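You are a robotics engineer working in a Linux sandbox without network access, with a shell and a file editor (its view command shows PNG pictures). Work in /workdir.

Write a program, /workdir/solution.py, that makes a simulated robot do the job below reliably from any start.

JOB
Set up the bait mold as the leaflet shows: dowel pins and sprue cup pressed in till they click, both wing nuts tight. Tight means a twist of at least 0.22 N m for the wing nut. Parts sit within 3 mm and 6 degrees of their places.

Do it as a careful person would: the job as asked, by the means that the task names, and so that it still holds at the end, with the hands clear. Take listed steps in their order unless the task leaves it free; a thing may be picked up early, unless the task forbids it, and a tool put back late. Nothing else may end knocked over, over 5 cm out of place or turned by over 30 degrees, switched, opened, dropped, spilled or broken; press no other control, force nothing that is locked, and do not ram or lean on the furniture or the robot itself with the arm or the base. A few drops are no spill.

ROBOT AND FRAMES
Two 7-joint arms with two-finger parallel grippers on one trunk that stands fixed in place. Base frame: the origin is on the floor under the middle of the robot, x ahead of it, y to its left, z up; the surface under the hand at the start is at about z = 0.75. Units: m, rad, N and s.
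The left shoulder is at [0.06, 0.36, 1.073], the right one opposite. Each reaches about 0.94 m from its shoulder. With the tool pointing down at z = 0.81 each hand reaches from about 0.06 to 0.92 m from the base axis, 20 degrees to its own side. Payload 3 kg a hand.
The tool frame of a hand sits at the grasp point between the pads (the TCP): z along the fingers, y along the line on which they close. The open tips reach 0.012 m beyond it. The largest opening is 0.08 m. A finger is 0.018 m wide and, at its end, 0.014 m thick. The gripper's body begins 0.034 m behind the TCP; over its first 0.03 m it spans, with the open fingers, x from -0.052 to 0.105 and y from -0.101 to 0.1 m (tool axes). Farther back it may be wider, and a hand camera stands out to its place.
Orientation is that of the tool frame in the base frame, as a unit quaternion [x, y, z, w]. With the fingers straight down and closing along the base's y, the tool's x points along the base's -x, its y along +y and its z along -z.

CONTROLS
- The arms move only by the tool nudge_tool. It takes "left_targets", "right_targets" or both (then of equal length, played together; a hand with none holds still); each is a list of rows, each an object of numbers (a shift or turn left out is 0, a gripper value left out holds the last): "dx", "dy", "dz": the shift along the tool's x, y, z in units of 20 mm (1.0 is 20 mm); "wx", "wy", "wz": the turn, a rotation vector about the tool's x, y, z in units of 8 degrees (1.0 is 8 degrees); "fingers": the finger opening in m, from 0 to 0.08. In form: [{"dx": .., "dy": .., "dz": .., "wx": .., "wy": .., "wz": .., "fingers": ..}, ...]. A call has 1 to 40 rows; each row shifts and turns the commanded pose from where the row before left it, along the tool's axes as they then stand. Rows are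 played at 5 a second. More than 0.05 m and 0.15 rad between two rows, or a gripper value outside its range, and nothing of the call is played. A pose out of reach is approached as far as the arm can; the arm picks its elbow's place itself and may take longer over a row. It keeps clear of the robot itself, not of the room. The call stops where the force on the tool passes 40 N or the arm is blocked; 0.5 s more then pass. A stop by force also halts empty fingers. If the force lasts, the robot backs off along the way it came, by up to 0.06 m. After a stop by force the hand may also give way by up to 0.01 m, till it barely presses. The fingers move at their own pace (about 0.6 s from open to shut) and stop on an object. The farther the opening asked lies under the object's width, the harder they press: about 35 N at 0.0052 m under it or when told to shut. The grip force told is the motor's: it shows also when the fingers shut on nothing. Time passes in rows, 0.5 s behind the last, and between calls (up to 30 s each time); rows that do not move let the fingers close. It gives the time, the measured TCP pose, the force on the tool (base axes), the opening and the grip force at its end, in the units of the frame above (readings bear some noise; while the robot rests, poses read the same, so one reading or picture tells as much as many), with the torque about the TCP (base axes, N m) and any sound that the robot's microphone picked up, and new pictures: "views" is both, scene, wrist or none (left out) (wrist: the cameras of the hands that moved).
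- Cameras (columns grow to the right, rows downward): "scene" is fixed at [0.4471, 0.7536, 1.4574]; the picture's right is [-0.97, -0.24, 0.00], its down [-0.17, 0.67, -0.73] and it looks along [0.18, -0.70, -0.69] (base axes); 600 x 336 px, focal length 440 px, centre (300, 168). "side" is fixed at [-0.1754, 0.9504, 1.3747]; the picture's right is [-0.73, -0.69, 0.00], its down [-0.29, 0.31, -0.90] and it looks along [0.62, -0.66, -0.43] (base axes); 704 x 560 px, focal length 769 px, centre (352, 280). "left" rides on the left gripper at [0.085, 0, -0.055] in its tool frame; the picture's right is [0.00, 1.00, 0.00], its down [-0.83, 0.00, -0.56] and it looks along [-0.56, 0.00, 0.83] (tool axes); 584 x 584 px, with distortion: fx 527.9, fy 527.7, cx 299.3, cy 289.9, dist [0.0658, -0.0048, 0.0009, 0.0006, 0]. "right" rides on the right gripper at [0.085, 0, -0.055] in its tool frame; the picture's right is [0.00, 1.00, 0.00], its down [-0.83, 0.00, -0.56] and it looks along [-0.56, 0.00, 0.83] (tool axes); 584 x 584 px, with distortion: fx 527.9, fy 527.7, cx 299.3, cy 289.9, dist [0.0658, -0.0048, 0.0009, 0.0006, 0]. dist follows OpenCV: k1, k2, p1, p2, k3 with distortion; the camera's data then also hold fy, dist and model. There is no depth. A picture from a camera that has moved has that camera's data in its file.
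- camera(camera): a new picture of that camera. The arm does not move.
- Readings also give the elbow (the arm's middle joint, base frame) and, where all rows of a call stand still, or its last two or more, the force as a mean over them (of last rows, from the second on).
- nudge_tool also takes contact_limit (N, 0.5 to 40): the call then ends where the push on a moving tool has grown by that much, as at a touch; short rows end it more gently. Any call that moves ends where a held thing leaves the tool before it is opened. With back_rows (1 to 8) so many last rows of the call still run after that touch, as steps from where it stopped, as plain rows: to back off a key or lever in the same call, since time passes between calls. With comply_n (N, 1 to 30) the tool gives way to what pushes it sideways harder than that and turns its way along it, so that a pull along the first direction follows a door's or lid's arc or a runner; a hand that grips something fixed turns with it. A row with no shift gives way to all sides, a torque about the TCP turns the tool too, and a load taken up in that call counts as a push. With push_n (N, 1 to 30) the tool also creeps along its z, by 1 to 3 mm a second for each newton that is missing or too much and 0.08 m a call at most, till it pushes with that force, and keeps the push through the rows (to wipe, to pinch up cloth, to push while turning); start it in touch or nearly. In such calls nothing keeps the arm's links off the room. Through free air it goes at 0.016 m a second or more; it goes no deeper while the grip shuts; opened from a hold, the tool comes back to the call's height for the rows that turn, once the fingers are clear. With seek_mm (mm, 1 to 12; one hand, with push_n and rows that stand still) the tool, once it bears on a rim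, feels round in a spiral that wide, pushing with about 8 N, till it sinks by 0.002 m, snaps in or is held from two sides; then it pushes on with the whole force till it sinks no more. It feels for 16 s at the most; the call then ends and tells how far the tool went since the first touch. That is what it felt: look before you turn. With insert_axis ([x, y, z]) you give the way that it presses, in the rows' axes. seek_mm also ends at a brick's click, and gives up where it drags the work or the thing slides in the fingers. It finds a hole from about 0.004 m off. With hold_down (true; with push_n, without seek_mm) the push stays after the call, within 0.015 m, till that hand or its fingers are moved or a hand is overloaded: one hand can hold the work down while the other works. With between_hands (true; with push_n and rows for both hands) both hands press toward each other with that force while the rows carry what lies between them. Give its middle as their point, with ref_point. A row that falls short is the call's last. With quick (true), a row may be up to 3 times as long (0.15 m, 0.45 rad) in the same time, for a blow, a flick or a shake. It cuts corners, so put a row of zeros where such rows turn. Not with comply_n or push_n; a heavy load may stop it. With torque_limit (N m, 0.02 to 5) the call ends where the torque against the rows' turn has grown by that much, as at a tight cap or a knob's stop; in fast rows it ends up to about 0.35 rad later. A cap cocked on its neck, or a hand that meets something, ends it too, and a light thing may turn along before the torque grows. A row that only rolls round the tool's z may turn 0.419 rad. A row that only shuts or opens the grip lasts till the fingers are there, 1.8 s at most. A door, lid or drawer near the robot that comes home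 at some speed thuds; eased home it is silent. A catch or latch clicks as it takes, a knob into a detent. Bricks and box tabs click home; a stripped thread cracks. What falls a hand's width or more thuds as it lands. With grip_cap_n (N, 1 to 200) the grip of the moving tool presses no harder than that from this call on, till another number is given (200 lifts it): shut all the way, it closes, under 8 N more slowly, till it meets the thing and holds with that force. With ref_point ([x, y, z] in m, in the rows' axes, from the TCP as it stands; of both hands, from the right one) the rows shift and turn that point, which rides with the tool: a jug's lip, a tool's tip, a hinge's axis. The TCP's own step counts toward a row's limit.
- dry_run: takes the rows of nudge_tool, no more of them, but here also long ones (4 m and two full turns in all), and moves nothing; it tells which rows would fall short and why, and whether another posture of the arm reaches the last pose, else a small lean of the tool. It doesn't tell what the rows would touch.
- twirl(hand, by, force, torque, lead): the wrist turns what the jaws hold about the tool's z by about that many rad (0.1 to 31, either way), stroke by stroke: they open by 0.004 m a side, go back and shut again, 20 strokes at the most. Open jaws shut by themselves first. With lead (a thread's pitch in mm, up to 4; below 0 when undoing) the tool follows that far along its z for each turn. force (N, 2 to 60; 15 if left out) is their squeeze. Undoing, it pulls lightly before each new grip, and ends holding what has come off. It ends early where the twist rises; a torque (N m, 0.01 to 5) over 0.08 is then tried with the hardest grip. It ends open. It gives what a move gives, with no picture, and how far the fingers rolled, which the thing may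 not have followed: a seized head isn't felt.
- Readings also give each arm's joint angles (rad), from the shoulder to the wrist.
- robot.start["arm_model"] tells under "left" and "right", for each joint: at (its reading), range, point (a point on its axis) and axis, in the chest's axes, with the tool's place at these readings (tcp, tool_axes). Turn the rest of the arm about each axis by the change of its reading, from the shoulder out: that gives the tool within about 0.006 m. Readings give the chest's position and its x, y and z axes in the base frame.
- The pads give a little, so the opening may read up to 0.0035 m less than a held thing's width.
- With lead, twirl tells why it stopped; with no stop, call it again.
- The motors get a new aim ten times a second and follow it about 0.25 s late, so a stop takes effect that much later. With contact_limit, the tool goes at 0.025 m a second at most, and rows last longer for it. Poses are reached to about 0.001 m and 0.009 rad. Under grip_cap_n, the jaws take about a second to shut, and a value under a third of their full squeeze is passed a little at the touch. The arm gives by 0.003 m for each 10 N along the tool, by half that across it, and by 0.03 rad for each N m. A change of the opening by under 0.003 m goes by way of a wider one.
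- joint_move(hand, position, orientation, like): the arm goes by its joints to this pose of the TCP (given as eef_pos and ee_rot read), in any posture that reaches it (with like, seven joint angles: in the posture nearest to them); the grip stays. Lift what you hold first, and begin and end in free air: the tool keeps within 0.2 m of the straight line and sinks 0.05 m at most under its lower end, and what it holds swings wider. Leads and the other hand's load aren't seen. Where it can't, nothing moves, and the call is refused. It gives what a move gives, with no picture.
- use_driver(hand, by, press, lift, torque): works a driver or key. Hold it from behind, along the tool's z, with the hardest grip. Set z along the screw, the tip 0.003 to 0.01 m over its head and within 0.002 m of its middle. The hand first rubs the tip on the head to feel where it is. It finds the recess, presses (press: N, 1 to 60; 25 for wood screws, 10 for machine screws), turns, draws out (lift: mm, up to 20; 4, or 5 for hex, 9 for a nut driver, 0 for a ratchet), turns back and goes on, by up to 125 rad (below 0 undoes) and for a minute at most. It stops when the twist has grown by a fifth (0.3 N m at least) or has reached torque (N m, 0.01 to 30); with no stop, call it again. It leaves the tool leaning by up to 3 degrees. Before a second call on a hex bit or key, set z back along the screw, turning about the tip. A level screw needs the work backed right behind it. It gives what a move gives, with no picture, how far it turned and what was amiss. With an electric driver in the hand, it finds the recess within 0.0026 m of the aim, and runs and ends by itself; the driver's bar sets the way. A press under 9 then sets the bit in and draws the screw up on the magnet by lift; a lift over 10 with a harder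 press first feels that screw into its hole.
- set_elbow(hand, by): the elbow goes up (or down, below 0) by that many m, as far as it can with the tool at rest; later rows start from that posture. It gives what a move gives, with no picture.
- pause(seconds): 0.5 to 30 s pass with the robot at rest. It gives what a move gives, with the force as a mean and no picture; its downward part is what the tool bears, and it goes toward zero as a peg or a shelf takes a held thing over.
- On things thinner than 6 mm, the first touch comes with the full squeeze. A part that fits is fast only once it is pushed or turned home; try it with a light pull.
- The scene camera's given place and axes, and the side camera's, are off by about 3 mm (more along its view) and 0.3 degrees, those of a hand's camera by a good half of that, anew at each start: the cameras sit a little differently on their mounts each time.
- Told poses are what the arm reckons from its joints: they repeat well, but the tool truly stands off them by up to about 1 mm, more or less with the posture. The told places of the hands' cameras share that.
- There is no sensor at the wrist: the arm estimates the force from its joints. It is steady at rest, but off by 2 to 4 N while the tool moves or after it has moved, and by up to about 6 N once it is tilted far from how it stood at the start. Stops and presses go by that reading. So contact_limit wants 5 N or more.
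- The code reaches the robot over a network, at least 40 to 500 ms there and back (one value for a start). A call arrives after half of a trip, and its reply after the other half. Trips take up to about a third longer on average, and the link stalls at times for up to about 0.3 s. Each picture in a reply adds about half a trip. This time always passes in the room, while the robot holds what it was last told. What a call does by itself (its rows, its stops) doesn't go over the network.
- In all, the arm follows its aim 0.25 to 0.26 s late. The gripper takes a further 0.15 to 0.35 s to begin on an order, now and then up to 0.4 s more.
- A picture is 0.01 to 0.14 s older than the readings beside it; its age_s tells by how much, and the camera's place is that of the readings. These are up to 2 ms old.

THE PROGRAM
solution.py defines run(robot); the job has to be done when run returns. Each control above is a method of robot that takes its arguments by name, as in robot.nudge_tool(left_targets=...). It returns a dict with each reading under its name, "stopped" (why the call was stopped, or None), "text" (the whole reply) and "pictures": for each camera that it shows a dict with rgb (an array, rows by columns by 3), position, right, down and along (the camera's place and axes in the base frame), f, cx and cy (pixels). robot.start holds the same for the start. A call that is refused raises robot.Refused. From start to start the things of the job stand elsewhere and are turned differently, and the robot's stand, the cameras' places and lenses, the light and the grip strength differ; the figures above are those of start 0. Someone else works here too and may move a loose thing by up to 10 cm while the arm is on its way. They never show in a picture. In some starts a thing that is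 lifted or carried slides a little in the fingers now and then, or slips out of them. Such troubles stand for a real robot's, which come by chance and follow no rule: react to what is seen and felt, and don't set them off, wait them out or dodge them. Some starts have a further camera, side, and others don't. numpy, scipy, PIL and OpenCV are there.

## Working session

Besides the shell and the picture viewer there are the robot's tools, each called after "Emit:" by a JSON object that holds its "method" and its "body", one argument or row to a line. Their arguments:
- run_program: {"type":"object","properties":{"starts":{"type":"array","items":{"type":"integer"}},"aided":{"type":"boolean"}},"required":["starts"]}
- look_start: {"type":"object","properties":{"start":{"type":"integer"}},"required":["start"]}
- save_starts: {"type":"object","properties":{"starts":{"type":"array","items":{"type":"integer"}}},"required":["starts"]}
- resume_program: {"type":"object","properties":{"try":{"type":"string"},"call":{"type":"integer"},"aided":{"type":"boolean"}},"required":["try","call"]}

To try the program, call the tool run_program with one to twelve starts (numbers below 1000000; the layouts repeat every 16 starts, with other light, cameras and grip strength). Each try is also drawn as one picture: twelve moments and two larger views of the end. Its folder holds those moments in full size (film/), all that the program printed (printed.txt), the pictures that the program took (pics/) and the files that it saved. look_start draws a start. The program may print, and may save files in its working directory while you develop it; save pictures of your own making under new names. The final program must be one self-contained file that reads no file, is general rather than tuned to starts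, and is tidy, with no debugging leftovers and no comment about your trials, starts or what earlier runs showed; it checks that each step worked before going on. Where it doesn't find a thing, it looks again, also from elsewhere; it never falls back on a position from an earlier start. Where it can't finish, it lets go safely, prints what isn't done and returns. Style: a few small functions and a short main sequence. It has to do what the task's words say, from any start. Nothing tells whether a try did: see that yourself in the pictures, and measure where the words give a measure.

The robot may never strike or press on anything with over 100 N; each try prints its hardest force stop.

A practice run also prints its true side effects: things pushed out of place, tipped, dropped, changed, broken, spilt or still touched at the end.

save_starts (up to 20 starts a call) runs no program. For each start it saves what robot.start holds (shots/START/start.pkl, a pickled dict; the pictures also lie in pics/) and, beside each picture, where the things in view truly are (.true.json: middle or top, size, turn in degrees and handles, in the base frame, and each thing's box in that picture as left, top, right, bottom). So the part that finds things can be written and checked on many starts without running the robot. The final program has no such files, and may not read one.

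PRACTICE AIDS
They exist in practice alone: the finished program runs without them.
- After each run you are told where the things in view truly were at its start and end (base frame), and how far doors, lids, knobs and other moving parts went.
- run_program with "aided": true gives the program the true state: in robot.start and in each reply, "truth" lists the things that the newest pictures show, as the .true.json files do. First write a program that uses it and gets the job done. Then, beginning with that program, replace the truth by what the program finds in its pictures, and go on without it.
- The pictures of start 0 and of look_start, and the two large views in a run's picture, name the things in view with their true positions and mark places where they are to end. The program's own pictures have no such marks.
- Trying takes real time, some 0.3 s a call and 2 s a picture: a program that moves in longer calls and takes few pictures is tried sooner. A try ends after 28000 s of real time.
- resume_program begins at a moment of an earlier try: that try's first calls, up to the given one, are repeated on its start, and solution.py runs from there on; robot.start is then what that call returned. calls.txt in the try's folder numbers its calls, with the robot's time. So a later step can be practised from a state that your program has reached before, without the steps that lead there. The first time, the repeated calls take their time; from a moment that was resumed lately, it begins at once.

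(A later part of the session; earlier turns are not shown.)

Emit:
{"method": "run_program", "body": {
  "starts": [1,2,8,12],
  "aided": true
}}

```text
start 1: the program ran to its end; ended at 424 s after 177 calls; force stops 0; side effects: none; picture: runs/017_start1/film.png
truly, at the start (base frame, m): thick core rod middle [0.688, 0.134, 0.777], turned -90.0 degrees; thin core rod middle [0.688, 0.178, 0.776], turned -90.0 degrees; thin core rod middle [0.688, 0.046, 0.776], turned -90.0 degrees; thick core rod middle [0.688, 0.09, 0.777], turned -90.0 degrees; mold top middle [0.828, -0.1, 0.786], turned -90.0 degrees; dowel pin middle [0.613, -0.291, 0.772], turned -112.0 degrees; dowel pin middle [0.789, -0.376, 0.772], turned 75.0 degrees; wing nut middle [0.566, -0.052, 0.757], turned 108.0 degrees; wing nut middle [0.569, -0.153, 0.761], turned 87.0 degrees; sprue cup middle [0.579, -0.083, 0.764], turned -143.0 degrees; bait mold middle [0.691, -0.1, 0.786], turned -90.0 degrees; mold work board middle [0.733, -0.1, 0.762], turned -90.0 degrees
truly, at the end (base frame, m): thick core rod middle [0.688, 0.134, 0.777], turned -90.0 degrees; thin core rod middle [0.688, 0.178, 0.776], turned -90.0 degrees; thin core rod middle [0.688, 0.046, 0.776], turned -90.0 degrees; thick core rod middle [0.688, 0.09, 0.777], turned -90.0 degrees; mold top middle [0.828, -0.1, 0.786], turned -90.0 degrees; dowel pin middle [0.624, -0.294, 0.765], turned -105.0 degrees; dowel pin middle [0.711, -0.18, 0.785], turned 118.0 degrees; wing nut middle [0.566, -0.052, 0.757], turned 108.0 degrees; wing nut middle [0.569, -0.153, 0.761], turned 87.0 degrees; sprue cup middle [0.579, -0.083, 0.764], turned -143.0 degrees
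right dowel pin: the dowel pin slipped out of the fingers
left dowel pin: the fingers met something above the dowel pin
left dowel pin: the fingers met something above the dowel pin
left dowel pin: the fingers met something above the dowel pin
left dowel pin: the fingers met something above the dowel pin
left dowel pin: the fingers met something above the dowel pin
left dowel pin: the fingers met something above the dowel pin
left dowel pin: the fingers met something above the dowel pin
left dowel pin: the fingers met something above the dowel pin
Stopped: gave up on the left dowel pin
Not done: left dowel pin, right thin core rod, left thin core rod, right thick core rod, left thick core rod, mold top, right wing nut, left wing nut, sprue cup
clock 423.4 calls 177 pics 58

start 2: the program ran to its end; ended at 1094 s after 447 calls; force stops 0; side effects: none; picture: runs/017_start2/film.png
truly, at the start (base frame, m): thick core rod middle [0.638, 0.284, 0.777], turned -90.0 degrees; thin core rod middle [0.638, 0.328, 0.776], turned -90.0 degrees; thin core rod middle [0.638, 0.196, 0.776], turned -90.0 degrees; thick core rod middle [0.638, 0.24, 0.777], turned -90.0 degrees; mold top middle [0.778, 0.05, 0.786], turned -90.0 degrees; dowel pin middle [0.822, -0.168, 0.772], turned -101.0 degrees; dowel pin middle [0.759, -0.243, 0.772], turned 115.0 degrees; wing nut middle [0.547, 0.109, 0.771], turned 35.0 degrees; wing nut middle [0.678, -0.27, 0.761], turned 27.0 degrees; sprue cup middle [0.566, 0.064, 0.774], turned 106.0 degrees; bait mold middle [0.641, 0.05, 0.786], turned -90.0 degrees; mold work board middle [0.683, 0.05, 0.762], turned -90.0 degrees
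truly, at the end (base frame, m): thick core rod middle [0.619, 0.101, 0.786], turned -90.0 degrees; thin core rod middle [0.619, 0.067, 0.786], turned -90.0 degrees; thin core rod middle [0.619, 0.033, 0.786], turned -91.0 degrees; thick core rod middle [0.618, -0.001, 0.786], turned -91.0 degrees; mold top middle [0.638, 0.05, 0.804], turned -90.0 degrees; dowel pin middle [0.661, -0.03, 0.785], turned -41.0 degrees; dowel pin middle [0.661, 0.13, 0.785], turned 179.0 degrees; wing nut middle [0.63, -0.03, 0.811], turned -91.0 degrees; wing nut middle [0.63, 0.13, 0.811], turned -71.0 degrees; sprue cup middle [0.662, 0.05, 0.804], turned 77.0 degrees
The mold is set up.
clock 1093.8 calls 447 pics 77

start 8: the program ran to its end; ended at 1353 s after 604 calls; force stops 0; side effects: none; picture: runs/017_start8/film.png
truly, at the start (base frame, m): thick core rod middle [0.638, 0.334, 0.777], turned -90.0 degrees; thin core rod middle [0.638, 0.378, 0.776], turned -90.0 degrees; thin core rod middle [0.638, 0.246, 0.776], turned -90.0 degrees; thick core rod middle [0.638, 0.29, 0.777], turned -90.0 degrees; mold top middle [0.743, -0.182, 0.778], turned 11.0 degrees; dowel pin middle [0.842, 0.125, 0.755], turned 94.0 degrees; dowel pin middle [0.738, -0.109, 0.772], turned -34.0 degrees; wing nut middle [0.5, 0.075, 0.761], turned 81.0 degrees; wing nut middle [0.85, -0.056, 0.756], turned -111.0 degrees; sprue cup middle [0.723, -0.003, 0.774], turned -29.0 degrees; bait mold middle [0.641, 0.1, 0.786], turned -90.0 degrees; mold work board middle [0.683, 0.1, 0.762], turned -90.0 degrees
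truly, at the end (base frame, m): thick core rod middle [0.619, 0.15, 0.786], turned -89.0 degrees; thin core rod middle [0.619, 0.117, 0.786], turned -90.0 degrees; thin core rod middle [0.619, 0.082, 0.786], turned -89.0 degrees; thick core rod middle [0.619, 0.048, 0.786], turned -90.0 degrees; mold top middle [0.639, 0.099, 0.804], turned -90.0 degrees; dowel pin middle [0.662, 0.18, 0.785], turned -91.0 degrees; dowel pin middle [0.662, 0.02, 0.785], turned 29.0 degrees; wing nut middle [0.631, 0.02, 0.811], turned -25.0 degrees; wing nut middle [0.631, 0.18, 0.811], turned 85.0 degrees; sprue cup middle [0.663, 0.099, 0.804], turned -36.0 degrees
left dowel pin: the fingers met something above the dowel pin
left dowel pin: the fingers met something above the dowel pin
left wing nut: the fingers did not close on the wing nut
left wing nut: the fingers did not close on the wing nut
sprue cup: the sprue cup slipped out of the fingers
sprue cup: the sprue cup slipped out of the fingers
The mold is set up.
clock 1352.6 calls 604 pics 121

start 12: the program ran to its end; ended at 986 s after 435 calls; force stops 0; side effects: none; picture: runs/017_start12/film.png
truly, at the start (base frame, m): thick core rod middle [0.638, 0.284, 0.777], turned -90.0 degrees; thin core rod middle [0.638, 0.328, 0.776], turned -90.0 degrees; thin core rod middle [0.638, 0.196, 0.776], turned -90.0 degrees; thick core rod middle [0.638, 0.24, 0.777], turned -90.0 degrees; mold top middle [0.804, 0.137, 0.781], turned -90.0 degrees; dowel pin middle [0.786, -0.11, 0.772], turned 120.0 degrees; dowel pin middle [0.514, 0.118, 0.762], turned -51.0 degrees; wing nut middle [0.817, -0.167, 0.771], turned 42.0 degrees; wing nut middle [0.525, 0.005, 0.763], turned -166.0 degrees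; sprue cup middle [0.517, -0.101, 0.764], turned 167.0 degrees; bait mold middle [0.641, 0.05, 0.786], turned -90.0 degrees; mold work board middle [0.683, 0.05, 0.762], turned -90.0 degrees
truly, at the end (base frame, m): thick core rod middle [0.617, 0.101, 0.786], turned -90.0 degrees; thin core rod middle [0.618, 0.066, 0.786], turned -90.0 degrees; thin core rod middle [0.618, 0.032, 0.786], turned -89.0 degrees; thick core rod middle [0.617, -0.001, 0.786], turned -91.0 degrees; mold top middle [0.638, 0.049, 0.804], turned -90.0 degrees; dowel pin middle [0.661, -0.031, 0.785], turned 166.0 degrees; dowel pin middle [0.66, 0.129, 0.786], turned -9.0 degrees; wing nut middle [0.629, 0.129, 0.811], turned 0.0 degrees; wing nut middle [0.63, -0.031, 0.811], turned -104.0 degrees; sprue cup middle [0.662, 0.049, 0.804], turned 77.0 degrees
The mold is set up.
clock 985.5 calls 435 pics 81
```

```bash
cd /workdir; awk '/===== right dowel/{p=1} p' runs/017_start1/log.txt | grep -v "dry " | cut -c1-220 | head -48
```

```text
  72.6 c19   ===== right dowel pin
 112.0 c21   second_thoughts dowel pin 1v e4 m39/0.41 [ 613.7 -291.2  772.6] t0 y-0 d[ 0.2 -0.1  0.   0.3  0.1 -0.1] vs el pin [ 0.7 -0.2  0.6] t0 
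 116.3 c22   second_thoughts dowel pin 2v e5 m119/0.49 [ 613.4 -291.1  772.5] t0 y1 d[-0.1 -0.1 -0.   0.4 -0.   0.8] vs el pin [ 0.4 -0.1  0.5] t0 
 116.3 c24   choose dowel pin -> right gap 8 open 26 pick lean 0 head 76; put lean 0 head 60 goal [ 710.2 -180.   790.8] t0 y-15 
 120.6 c25   refine e6 m140/0.62 [ 613.3 -290.7  772.5] t0 y0 d[-0.1  0.4 -0.   0.1 -0.1 -0.3] vs el pin [0.3 0.3 0.5] t0
 125.1 c28       r {'contact_limit': 6} z792.0 F [0.2, -0.6, 1.0] Tz -0.02 gap 0.0269  
 126.5 c29       r {'contact_limit': 6} z788.0 F [0.0, -1.8, 0.0] Tz -0.07 gap 0.0269  
 129.1 c31   TROUBLE the dowel pin slipped out of the fingers
 130.2 c32       r {} z817.8 F [3.8, -1.3, -4.1] Tz -0.28 gap 0.0  stopped in row 1 (right hand): the held thing left the tool; the commanded pose is now the measured one
 131.5 c33   ===== right dowel pin
 135.4 c34   second_thoughts dowel pin 1v e7 m85/0.56 [ 789.5 -375.9  772.5] t0 y1 d[ 0.1  0.1 -0.   0.1 -0.5  0.6] vs el pin [0.5 0.1 0.5] t0 
 139.7 c35   second_thoughts dowel pin 2v e8 m171/0.58 [ 789.5 -375.9  772.5] t0 y-0 d[ 0.1  0.1 -0.   0.1 -0.3 -0.1] vs el pin [0.5 0.1 0.5] t0 
 139.7 c37   choose dowel pin -> right gap 8 open 26 pick lean 0 head 15; put lean 0 head 60 goal [ 710.2 -180.   790.8] t0 y45 
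 145.0 c38   refine e9 m116/0.53 [ 789.7 -375.7  772.5] t0 y3 d[ 0.2  0.2  0.  -0.  -0.1 -0.8] vs el pin [0.7 0.3 0.5] t0
 149.4 c41       r {'contact_limit': 6} z792.5 F [1.3, -0.8, -0.6] Tz 0.1 gap 0.0261  
 151.0 c42       r {'contact_limit': 6} z788.5 F [0.7, 0.4, 0.3] Tz -0.08 gap 0.0261  
 153.5 c44   pick_up gap 9.0 
 157.1 c45   measure_mold e10 m880/0.67 [688.2 -99.9 786.5] t0 y-0 d[ 1.   0.1  0.2 -0.1  0.  -0.1] vs t mold [-2.8  0.1  4. ] t0 
 157.1 c45   measure_load e11 m83/0.67 [ 711.  -179.8  815. ] t1 y45 d[ 0.4  0.3  0.3  1.  -0.9 -0.2] vs el pin [0.  0.2 0. ] t1 held [-0.6 -0.2 15.5] steady m83/0.67 slid m92/0.71 
 159.0 c47   line_up level 806.7 off [-0.2 -0.1 -0.1 -0.1 -0.   0. ] 
 161.6 c48       r {'contact_limit': 7} z807.0 F [-1.0, -1.5, 5.4] Tz -0.16 gap 0.009  
 166.8 c51   measure_mold e12 m766/0.60 [688.1 -99.9 786.3] t0 y0 d[-0.1  0.  -0.2 -0.1 -0.   0.1] vs t mold [-2.9  0.2  3.8] t0 
 178.9 c60       r {'contact_limit': 15} z810.5 F [-2.0, -3.0, 12.9] Tz 0.1 gap 0.0 snap 
 180.4 c61   ===== left dowel pin
 193.9 c64   search  (5s)
 193.9 c64   search 
        dowel pin m51/0.41 [ 942.6 -231.5  794.6] t90 y176 (7s)
 209.8 c65   second_thoughts dowel pin 1v e13 m107/0.68 [ 957.1 -220.   821.4] t116 y112 d[ 3.4 -0.1 -1.2 -0.1 -1.3 -2.2] vs eaflet [ -64.9 -145.   -61.6] t0 
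 214.2 c66   second_thoughts dowel pin 2v e14 m146/0.55 [ 964.6 -222.3  818. ] t115 y98 d[  7.5  -2.3  -3.4  -0.6  -0.3 -13.6] vs eaflet [ -57.4 -147.3  -65. ] t0 
 220.1 c67   second_thoughts dowel pin 3v e15 m208/0.52 [ 965.7 -222.1  816.8] t118 y96 d[ 1.1  0.2 -1.3 -0.3  2.3 -2. ] vs eaflet [ -56.3 -147.1  -66.2] t0 
 220.1 c69   choose dowel pin -> right gap 8 open 18 pick lean 47 head 7; put lean 15 head 150 goal [711.1 -19.9 790.8] t180 y-120 
 225.4 c70   refine e16 m111/0.49 [ 965.4 -222.9  816.7] t118 y91 d[-0.3 -0.8 -0.  -0.   0.  -1.2] vs eaflet [ -56.6 -147.9  -66.3] t0
 234.5 c78       r {'contact_limit': 6} z833.2 F [0.6, -3.3, -0.6] Tz 0.04 gap 0.0179  stopped in row 9 (right hand): the force on the tool changed by as muc
 235.5 c79   TROUBLE the fingers met something above the dowel pin
 235.5 c79   ===== left dowel pin
 238.2 c80   second_thoughts dowel pin 1v e17 m115/0.81 [ 959.3 -222.5  820.7] t120 y106 d[ 4.7 -0.1 -2.4 -0.3  2.2 -2. ] vs eaflet [ -62.7 -148.5  -62.3] t0 
 242.6 c81   second_thoughts dowel pin 2v e18 m154/0.57 [ 965.1 -222.8  817.5] t120 y104 d[ 5.8 -0.4 -3.3 -0.1 -0.5 -1.3] vs eaflet [ -56.9 -148.8  -65.5] t0 
 248.5 c82   second_thoughts dowel pin 3v e19 m219/0.54 [ 965.8 -222.5  816.1] t123 y105 d[ 0.7  0.4 -1.3 -0.2  3.  -0.6] vs eaflet [ -56.2 -148.5  -66.9] t0 
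 248.5 c84   choose dowel pin -> right gap 8 open 18 pick lean 47 head 8; put lean 10 head 150 goal [711.1 -19.9 790.8] t180 y-105 
 253.4 c85   refine e20 m109/0.48 [ 964.7 -223.1  816.1] t123 y100 d[-1.1 -0.6 -0.  -0.  -0.1 -0.3] vs eaflet [ -57.3 -149.1  -66.9] t0
 262.2 c93       r {'contact_limit': 6} z830.7 F [-2.0, -2.9, 3.9] Tz -0.06 gap 0.0183  
 263.4 c94   TROUBLE the fingers met something above the dowel pin
 263.4 c94   ===== left dowel pin
 266.1 c95   second_thoughts dowel pin 1v e21 m116/0.83 [ 958.9 -222.9  821.5] t120 y94 d[ 4.   1.2 -2.9 -0.4  5.5  2.6] vs eaflet [ -63.1 -148.9  -61.5] t0 
 270.6 c96   second_thoughts dowel pin 2v e22 m160/0.58 [ 965.1 -222.9  818.1] t119 y94 d[ 6.2 -0.  -3.4  0.  -0.4  0.5] vs eaflet [ -56.9 -148.9  -64.9] t0 
 276.4 c97   second_thoughts dowel pin 3v e23 m194/0.51 [ 966.  -222.6  816.3] t122 y93 d[ 0.9  0.3 -1.8 -0.1  2.8 -1.5] vs eaflet [ -56.  -148.6  -66.7] t0 
 276.4 c99   choose dowel pin -> right gap 8 open 18 pick lean 43 head 3; put lean 15 head 150 goal [711.1 -19.9 790.8] t180 y-120 
 281.3 c100  refine e24 m102/0.48 [ 964.6 -223.1  816.3] t122 y89 d[-1.4 -0.5 -0.  -0.  -0.  -0.3] vs eaflet [ -57.4 -149.1  -66.7] t0
```

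```bash
cd /workdir; awk '/===== left dowel/{p=1} /===== right thin/{p=0} /===== left wing/{p=1} p' runs/017_start8/log.txt | grep -v "dry \|measure_mold\|torque_limit.*[0-9]  $\| 1v " | sed "s/{'contact_limit': \([0-9]*\)}/c\1/; s/stopped in row.*/STOP/; s/second_thoughts/st/" | cut -c1-190 | head -120
```

```text
 154.9 c49   ===== left dowel pin
 169.3 c52   st dowel pin 2v e11 m116/0.55 [844.4 125.  752.8] t91 y93 d[ 0.1  0.6 -0.1 -0.1  0.7  3.4] vs el pin [ 2.4 -0.  -2.2] t90 
 169.3 c52   choose dowel pin -> None 
 169.3 c52   choose dowel pin -> None 
 169.3 c54   choose dowel pin -> left gap 8 open 18 pick lean 24 head 3; put lean 50 head -150 goal [696.5 -55.5 771.1] t165 y-60 
 175.6 c55   refine e12 m54/0.42 [845.3 125.5 752.8] t91 y94 d[ 1.   0.5  0.  -0.   0.1  0.1] vs el pin [ 3.3  0.5 -2.2] t90
 180.0 c58       l c6 z769.9 F [-0.5, -0.3, 2.4] Tz 0.0 gap 0.0177  
 182.5 c59       l c6 z765.4 F [-2.7, 0.4, 1.7] Tz -0.1 gap 0.0177  STOP
 185.9 c62   pick_up gap 8.9 
 195.7 c64       l c5 z780.2 F [-0.9, 0.3, 3.6] Tz -0.15 gap 0.0087  STOP
 209.0 c68   st dowel pin 2v e14 m106/0.45 [707.7 -48.  763. ] t90 y120 d[-0.2 -0.7  0.1  0.  -0.1  0.5] vs el pin [ 1.7  0.  -2. ] t90 
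 209.0 c68   choose dowel pin -> None 
 209.0 c68   choose dowel pin -> None 
 209.0 c70   choose dowel pin -> left gap 8 open 18 pick lean 25 head 30; put lean 55 head 75 goal [724.5 284.5 771. ] t170 y165 
 209.0 c70   in_the_way thin core rod [610.1 378.6 773.9] t0 y0 
 219.2 c72   st thin core rod 2v e16 m251/0.51 [610.4 378.  774. ] t0 y0 d[ 0.3 -0.6  0.1 -0.  -0.4  0.4] vs re rod [ 1.4  0.2 -1.8] t0 
 219.2 c74   choose thin core rod -> left gap 14 open 23 pick lean 0 head -180; put lean 0 head -60 goal [724.5 284.5 765.3] t0 y120 
 225.3 c75   refine e17 m214/0.56 [610.2 378.3 774. ] t0 y0 d[-0.2  0.3  0.  -0.  -0.  -0.1] vs re rod [ 1.2  0.5 -1.8] t0
 229.7 c78       l c6 z786.3 F [-1.5, -1.3, 0.8] Tz 0.04 gap 0.0226  
 231.2 c79       l c6 z782.1 F [-1.1, 0.0, -0.1] Tz -0.02 gap 0.0226  
 233.9 c81   pick_up gap 13.8 
 242.0 c83       l c5 z773.7 F [-2.1, 0.8, 1.9] Tz 0.09 gap 0.0138  STOP
 252.8 c87   st dowel pin 2v e19 m117/0.47 [708.  -48.1 763. ] t90 y121 d[ 0.2 -0.1  0.  -0.   0.1  0.7] vs el pin [ 2.  -0.1 -2. ] t90 
 252.8 c87   choose dowel pin -> None 
 252.8 c87   choose dowel pin -> None 
 252.8 c89   choose dowel pin -> left gap 8 open 18 pick lean 25 head 31; put lean 55 head -150 goal [782.5 262.5 771. ] t170 y-60 
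 252.8 c89   in_the_way thin core rod [610.  246.1 774.1] t1 y-4 
 262.8 c91   st thin core rod 2v e21 m172/0.41 [610.6 247.9 773.6] t1 y0 d[ 0.6  1.8 -0.4 -0.  -0.6  0.5] vs re rod [ 1.6  2.1 -2.2] t0 
 262.8 c93   choose thin core rod -> left gap 14 open 23 pick lean 6 head -180; put lean 5 head -60 goal [730.5 214.5 765.3] t0 y120 
 268.4 c94   refine e22 m133/0.39 [610.4 246.6 773.6] t0 y0 d[-0.2 -1.3  0.  -0.   0.1 -0.3] vs re rod [ 1.4  0.7 -2.2] t0
 276.7 c102      l c6 z785.7 F [-2.9, 0.2, 1.3] Tz 0.01 gap 0.0228  
 278.3 c103      l c6 z780.5 F [-1.8, 0.2, 1.4] Tz 0.01 gap 0.0228  
 280.7 c105  pick_up gap 13.7 
 288.6 c107      l c5 z773.6 F [-2.1, 0.5, 0.7] Tz -0.1 gap 0.0137  STOP
 298.9 c111  st dowel pin 2v e24 m118/0.47 [707.9 -48.2 762.9] t90 y120 d[ 2.4 -2.5  0.  -0.2  0.3 15.1] vs el pin [ 1.9 -0.2 -2.1] t90 
 298.9 c111  choose dowel pin -> None 
 298.9 c111  choose dowel pin -> None 
 305.4 c114  choose dowel pin -> right gap 8 open 18 pick lean 25 head 30; put lean 55 head -165 goal [578.5 248.5 771. ] t170 y-75 
 311.5 c115  refine e25 m86/0.46 [704.8 -47.7 763. ] t90 y121 d[-3.1  0.5  0.1  0.1 -0.2  0.7] vs el pin [-1.2  0.3 -2. ] t90
 315.2 c117      r c6 z782.2 F [0.8, -0.6, 0.4] Tz 0.22 gap 0.018  STOP
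 316.0 c118  TROUBLE the fingers met something above the dowel pin
 316.0 c118  ===== left dowel pin
 323.5 c120  st dowel pin 2v e27 m68/0.40 [706.2 -49.1 762.7] t90 y121 d[-1.1  1.1 -0.2  0.1 -0.2  0.9] vs el pin [ 0.2 -1.1 -2.3] t90 
 323.5 c120  choose dowel pin -> None 
 323.5 c120  choose dowel pin -> None 
 323.5 c122  choose dowel pin -> right gap 8 open 18 pick lean 20 head 31; put lean 55 head -165 goal [578.5 248.5 771.1] t165 y-75 
 328.4 c123  refine e28 m74/0.43 [705.5 -47.2 762.7] t90 y121 d[-0.7  2.   0.   0.  -0.1 -0.3] vs el pin [-0.5  0.8 -2.3] t90
 332.0 c125      r c6 z779.8 F [1.1, -1.3, 3.0] Tz 0.07 gap 0.018  
 333.5 c126      r c6 z779.1 F [0.3, -2.1, 1.2] Tz 0.1 gap 0.018  STOP
 334.5 c127  TROUBLE the fingers met something above the dowel pin
 334.5 c127  ===== left dowel pin
 342.0 c129  st dowel pin 2v e30 m121/0.46 [705.6 -47.  763. ] t90 y121 d[0.  2.7 0.1 0.1 0.  0.7] vs el pin [-0.4  1.  -2. ] t90 
 342.0 c129  choose dowel pin -> None 
 342.0 c129  choose dowel pin -> None 
 342.0 c131  choose dowel pin -> right gap 8 open 26 pick lean 20 head -149; put lean 55 head -165 goal [578.5 248.5 771.1] t15 y105 
 349.2 c132  refine e31 m57/0.39 [705.6 -47.  763. ] t90 y121 d[ 0.   0.   0.  -0.1  0.1 -0.2] vs el pin [-0.4  1.  -2. ] t90
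 353.4 c135      r c6 z779.2 F [-1.0, -1.3, -1.3] Tz 0.18 gap 0.026  
 355.7 c136      r c6 z774.4 F [-0.5, -2.0, -1.2] Tz 0.02 gap 0.026  STOP
 358.9 c139  pick_up gap 8.5 
 366.6 c141      r c5 z781.0 F [1.3, 1.7, -0.1] Tz 0.13 gap 0.0085  STOP
 384.9 c146  st dowel pin 2v e33 m131/0.49 [578.6 247.8 770.6] t0 y-0 d[ 0.3  1.   0.  -0.4 -0.2 -0.5] vs el pin [ 1.6 -0.2 -1.4] t180 
 384.9 c148  choose dowel pin -> left gap 8 open 26 pick lean 0 head -75; put lean 0 head -60 goal [660.6 180.4 789.3] t0 y15 
 388.6 c149  refine e34 m109/0.54 [578.6 247.5 770.6] t1 y-1 d[ 0.  -0.2  0.  -0.   0.  -0.2] vs el pin [ 1.6 -0.5 -1.4] t180
 393.8 c153      l c6 z791.4 F [0.0, -0.3, 0.6] Tz -0.03 gap 0.0267  
 395.2 c154      l c6 z787.3 F [-1.4, 0.6, 1.1] Tz -0.05 gap 0.0267  
 397.6 c156  pick_up gap 9.0 
 400.4 c157  measure_load e36 m75/0.61 [661.2 179.5 813.1] t2 y15 d[ 0.5 -0.3  0.4 -0.9 -0.7  0.1] vs el pin [ 2.2 -0.5 -1.9] t179 held [-0.7  0.3 14.9] steady m75/0.61 slid m74/0.64 
 406.5 c164  line_up level 805.7 off [ 0.3 -0.3  0.1  0.2  0.1  0.3] 
 409.1 c165      l c7 z805.9 F [-0.7, 0.5, 2.4] Tz -0.01 gap 0.009  STOP
 425.3 c177      l c15 z810.7 F [-2.2, 1.3, 2.0] Tz -0.08 gap 0.0 snap STOP
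 828.9 c368  ===== left wing nut
 837.7 c370  st wing nut 2v e92 m249/0.51 [843.4 -52.6 758.9] t116 y68 d[ -0.   -0.6  -0.1  -0.    0.1 -11.5] vs ng nut [ 2.2 -0.1 -1.7] t116 
 837.7 c370  choose wing nut -> None 
 837.7 c370  choose wing nut -> None 
 837.7 c370  choose wing nut -> None 
 857.3 c373  choose wing nut -> right gap 38 open 47 pick lean 34 head 158; put lean 34 head 158 goal [696.5 -55.5 769.1] t116 y68 
 864.1 c374  refine e93 m193/0.47 [841.9 -52.1 759. ] t116 y69 d[-1.5  0.5  0.   0.   0.   4.5] vs ng nut [ 0.7  0.5 -1.6] t116
 870.7 c380      r c6 z768.4 F [0.4, 0.3, 0.5] Tz 0.11 gap 0.0469  
 873.1 c381      r c6 z764.7 F [-0.2, -0.1, -0.4] Tz 0.04 gap 0.0469  STOP
 876.8 c384  pick_up gap 38.4 
 882.8 c386      r c5 z775.9 F [0.3, -0.6, 0.4] Tz 0.19 gap 0.0384  STOP
 896.3 c390  st wing nut 2v e95 m339/0.52 [696.  -54.9 769.1] t116 y68 d[ -0.1   0.7   0.1   0.2  -0.2 -11.5] vs ng nut [-0.2  0.6 -1.4] t116 
 896.3 c390  choose wing nut -> None 
 896.3 c390  choose wing nut -> None 
 896.3 c390  choose wing nut -> None 
 915.5 c393  choose wing nut -> left gap 38 open 47 pick lean 4 head 158; put lean 22 head -120 goal [716.5 284.5 766.4] t98 y150 
 922.8 c394  refine e96 m185/0.45 [697.3 -55.4 769.1] t116 y70 d[ 1.3 -0.5  0.   0.   0.1  1.4] vs ng nut [ 1.2  0.4 -1.4] t116
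 928.0 c398      l c6 z778.4 F [-0.5, 0.2, 1.7] Tz 0.08 gap 0.0473  
 930.7 c399      l c6 z772.9 F [-2.0, 0.7, 1.6] Tz 0.0 gap 0.0473  STOP
 933.9 c402  pick_up gap 38.2 
 941.1 c404      l c5 z777.1 F [-0.6, 0.8, 3.0] Tz -0.01 gap 0.0382  STOP
 953.4 c408  st wing nut 2v e98 m284/0.47 [718.7 284.1 766.5] t98 y148 d[ -3.9   1.9   0.2  -0.3   0.1 -10.5] vs ng nut [ 1.  0. -2.] t98 
 953.4 c408  choose wing nut -> None 
 953.4 c408  choose wing nut -> None 
 953.4 c410  choose wing nut -> left gap 38 open 56 pick lean 28 head -121; put lean 50 head -129 goal [696.5 -55.5 760.9] t20 y150 
 958.2 c411  refine e99 m299/0.51 [718.9 284.3 766.5] t98 y150 d[ 0.2  0.2  0.   0.1  0.  -1.8] vs ng nut [ 0.9  0.4 -2. ] t98
 963.6 c415      l c6 z782.0 F [-0.8, 1.9, 0.2] Tz 0.19 gap 0.0563  
 965.2 c416      l c6 z778.0 F [-1.6, 0.7, 1.3] Tz 0.13 gap 0.0563  
 969.4 c419  TROUBLE the fingers did not close on the wing nut
 969.4 c419  ===== left wing nut
 979.2 c421  st wing nut 2v e101 m358/0.52 [717.2 281.1 766.4] t98 y97 d[ 0.7  1.8  0.1 -0.8 -0.4 -4.1] vs ng nut [ 1.5  0.1 -2. ] t98 
 979.2 c421  choose wing nut -> None 
 979.2 c421  choose wing nut -> None 
 979.2 c423  choose wing nut -> left gap 38 open 56 pick lean 28 head -174; put lean 50 head -141 goal [696.5 -55.5 760.9] t20 y120 
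 985.0 c424  refine e102 m321/0.56 [717.4 281.6 766.4] t98 y97 d[ 0.3  0.5  0.   0.   0.  -0.1] vs ng nut [ 1.8  0.6 -2. ] t98
 992.6 c431      l c6 z780.8 F [-1.3, 0.8, 0.5] Tz 0.1 gap 0.0561  
 994.0 c432      l c6 z778.5 F [-2.0, 1.7, 0.6] Tz 0.11 gap 0.0561  
 998.6 c435  TROUBLE the fingers did not close on the wing nut
 998.6 c435  ===== left wing nut
1009.5 c437  st wing nut 2v e104 m277/0.46 [714.1 280.9 766.4] t98 y146 d[ 1.7 -0.7  0.1 -0.   0.2  7.6] vs ng nut [ 1.7 -0.4 -2.1] t98 
1009.5 c437  choose wing nut -> None 
1009.5 c437  choose wing nut -> None 
1009.5 c439  choose wing nut -> left gap 38 open 56 pick lean 48 head 58; put lean 31 head -84 goal [732.5 214.5 760.9] t20 y15 
1016.8 c440  refine e105 m289/0.58 [714.1 280.6 766.4] t98 y147 d[ 0.1 -0.2 -0.  -0.1  0.  -3.4] vs ng nut [ 1.6 -0.5 -2.1] t98
1025.2 c448      l c6 z780.9 F [-2.7, 0.6, 0.1] Tz 0.13 gap 0.0559  
1026.6 c449      l c6 z777.1 F [-2.0, 1.3, 1.4] Tz 0.26 gap 0.0559  
1029.5 c451  pick_up gap 38.1 
1038.9 c453      l c5 z780.9 F [-1.6, 0.7, 0.1] Tz 0.08 gap 0.0381  STOP
1050.6 c457  st wing nut 2v e107 m357/0.52 [732.1 214.9 758.3] t0 y14 d[ 0.   1.   0.2 -0.2  0.  -1.2] vs ng nut [ 1.1 -0.1 -2.2] t0 
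1050.6 c459  choose wing nut -> left gap 14 open 32 pick lean 0 head 14; put lean 0 head -60 goal [631.5 179.3 806.4] t0 y-60 
```

```bash
cd /workdir && ls && wc -l dev/p*.py && cat build.sh && cat dev/p1.py
```

```text
build.sh
dev
final.py
last.sh
mont.py
pics
runs
shots
solution.py
start0
tab.py
v
  133 dev/p1.py
   72 dev/p1b.py
  243 dev/p2.py
  171 dev/p2b.py
  175 dev/p3.py
  175 dev/p4.py
  120 dev/p5.py
  373 dev/p6.py
   39 dev/plan.py
 1501 total
cd /workdir; cat dev/p1.py dev/p1b.py dev/p2.py dev/p2b.py dev/p3.py dev/p4.py dev/p5.py dev/p6.py > final.py
if [ "$1" = final ]; then cp final.py solution.py; else cat final.py dev/dbg.py $1 > solution.py; fi
python3 -m pyflakes final.py 2>/dev/null; python3 -c "
import time; t=time.time(); exec(open('final.py').read()); print('loads in %.1fs'%(time.time()-t))"; wc -l final.py
"""Sets up the bait mold: dowel pins, core rods, top, wing nuts, sprue cup.

Things are found by matching the edges of their shapes to the hand cameras' pictures.
Lengths are in mm and angles in degrees; a pose is a 4 x 4 matrix in the base frame.
"""
import collections
import copy
import functools
import itertools

import cv2
import numpy as np
from numpy.linalg import inv, norm
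from scipy.spatial import ConvexHull
from scipy.spatial.transform import Rotation


class Trouble(Exception):
    """A step did not work."""


# ---------------------------------------------------------------- geometry

def shift(x=0.0, y=0.0, z=0.0):
    pose = np.eye(4)
    pose[:3, 3] = x, y, z
    return pose


def turn(x=0.0, y=0.0, z=0.0):
    """The pose that turns by the rotation vector (x, y, z)."""
    pose = np.eye(4)
    pose[:3, :3] = cv2.Rodrigues(np.radians([x, y, z]))[0]
    return pose


def place(pose):
    return pose[..., :3, 3]


def rotation_vector(pose):
    return Rotation.from_matrix(pose[:3, :3]).as_rotvec(degrees=True)


def moved(pose, points):
    return np.asarray(points, float) @ pose[:3, :3].T + place(pose)


def stepped(pose, step):
    """The pose shifted by step[:3] and turned about its own origin by step[3:], in base axes."""
    return shift(*(place(pose) + step[:3])) @ turn(*step[3:]) @ shift(*-place(pose)) @ pose


def step_between(first, second):
    return np.r_[place(second) - place(first), rotation_vector(second @ inv(first))]


def tilt(direction):
    """The angle between a unit vector and the vertical."""
    return np.degrees(np.arccos(np.clip(direction[..., 2], -1, 1)))


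def box(xs, ys, zs):
    return np.array(list(itertools.product(xs, ys, zs)), float)


def circle(x, y, z, radius, sides=24):
    angles = np.linspace(0, 2 * np.pi, sides + 1)
    return np.c_[x + radius * np.cos(angles), y + radius * np.sin(angles), z + 0 * angles]


def lathe(*profile, x=0, y=0):
    """The corners of a body turned about z from (radius, height) pairs."""
    return np.vstack([circle(x, y, z, radius)[1:] for radius, z in profile])


def crossing(planes, origins, directions):
    """Where rays enter and leave a convex solid, in lengths of their directions."""
    outside = origins @ planes[:, :3].T + planes[:, 3]
    rate = directions @ planes[:, :3].T
    along = -outside / np.where(abs(rate) < 1e-9, 1e-9, rate)
    entering = rate <= -1e-9
    return np.where(entering, along, -np.inf).max(-1), np.where(entering, np.inf, along).min(-1)


class Shape:
    """A body of convex solids. Marks are lines on its faces, as (corners, face normal)."""

    def __init__(self, solids, marks=(), spacing=1.5):
        self.solids = solids
        self.corners = np.vstack(solids)
        hulls = [ConvexHull(solid) for solid in solids]
        self.planes = [np.unique(hull.equations.round(5), axis=0) for hull in hulls]
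        edges = [(a, b, up, up, True) for line, up in marks for a, b in zip(line, line[1:])]
        for hull in hulls:
            normals = hull.equations[:, :3]
            for (face, corner), other in np.ndenumerate(hull.neighbors):
                bend = normals[face] @ normals[other]
                if face < other and bend < 0.9999:
                    ends = hull.points[np.delete(hull.simplices[face], corner)]
                    edges.append((*ends, normals[face], normals[other], bend < 0.8))
        samples = []
        for a, b, first, second, sharp in edges:
            run = np.subtract(b, a)
            count = int(norm(run) / spacing) + 1
            samples += [[*(a + run * (i + 0.5) / count), *run / count, *first, *second, sharp]
                        for i in range(count)]
        self.points, self.runs, self.first, self.second, sharp = np.hsplit(np.array(samples), [3, 6, 9, 12])
        self.sharp = sharp[:, 0] > 0

    def skin(self, spacing):
        """Points all over the surface."""
        points = []
        for solid in self.solids:
            for corners in solid[ConvexHull(solid).simplices]:
                sides = norm(np.roll(corners, 1, 0) - np.roll(corners, 2, 0), axis=1)
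                a, b, c = corners[np.argsort(-sides)]
                for share in np.linspace(0, 1, int(norm(a - c) / spacing) + 2):
                    ends = np.array([a, b]) * (1 - share) + c * share
                    points.append(np.linspace(*ends, int(norm(ends[1] - ends[0]) / spacing) + 2))
        return np.unique(np.vstack(points).round(1), axis=0)

    def outline(self, eye):
        """The pieces of edge that show from a point: their middles and their runs."""
        sight = self.points - eye
        first, second = (sight * self.first).sum(1) < 0, (sight * self.second).sum(1) < 0
        shown = np.flatnonzero((first != second) | (self.sharp & first))
        for planes in self.planes if len(self.planes) > 1 else ():
            enter, leave = crossing(planes + [0, 0, 0, 0.05], eye, sight[shown])
            shown = shown[enter >= np.minimum(leave, 1)]
        return self.points[shown], self.runs[shown]
```

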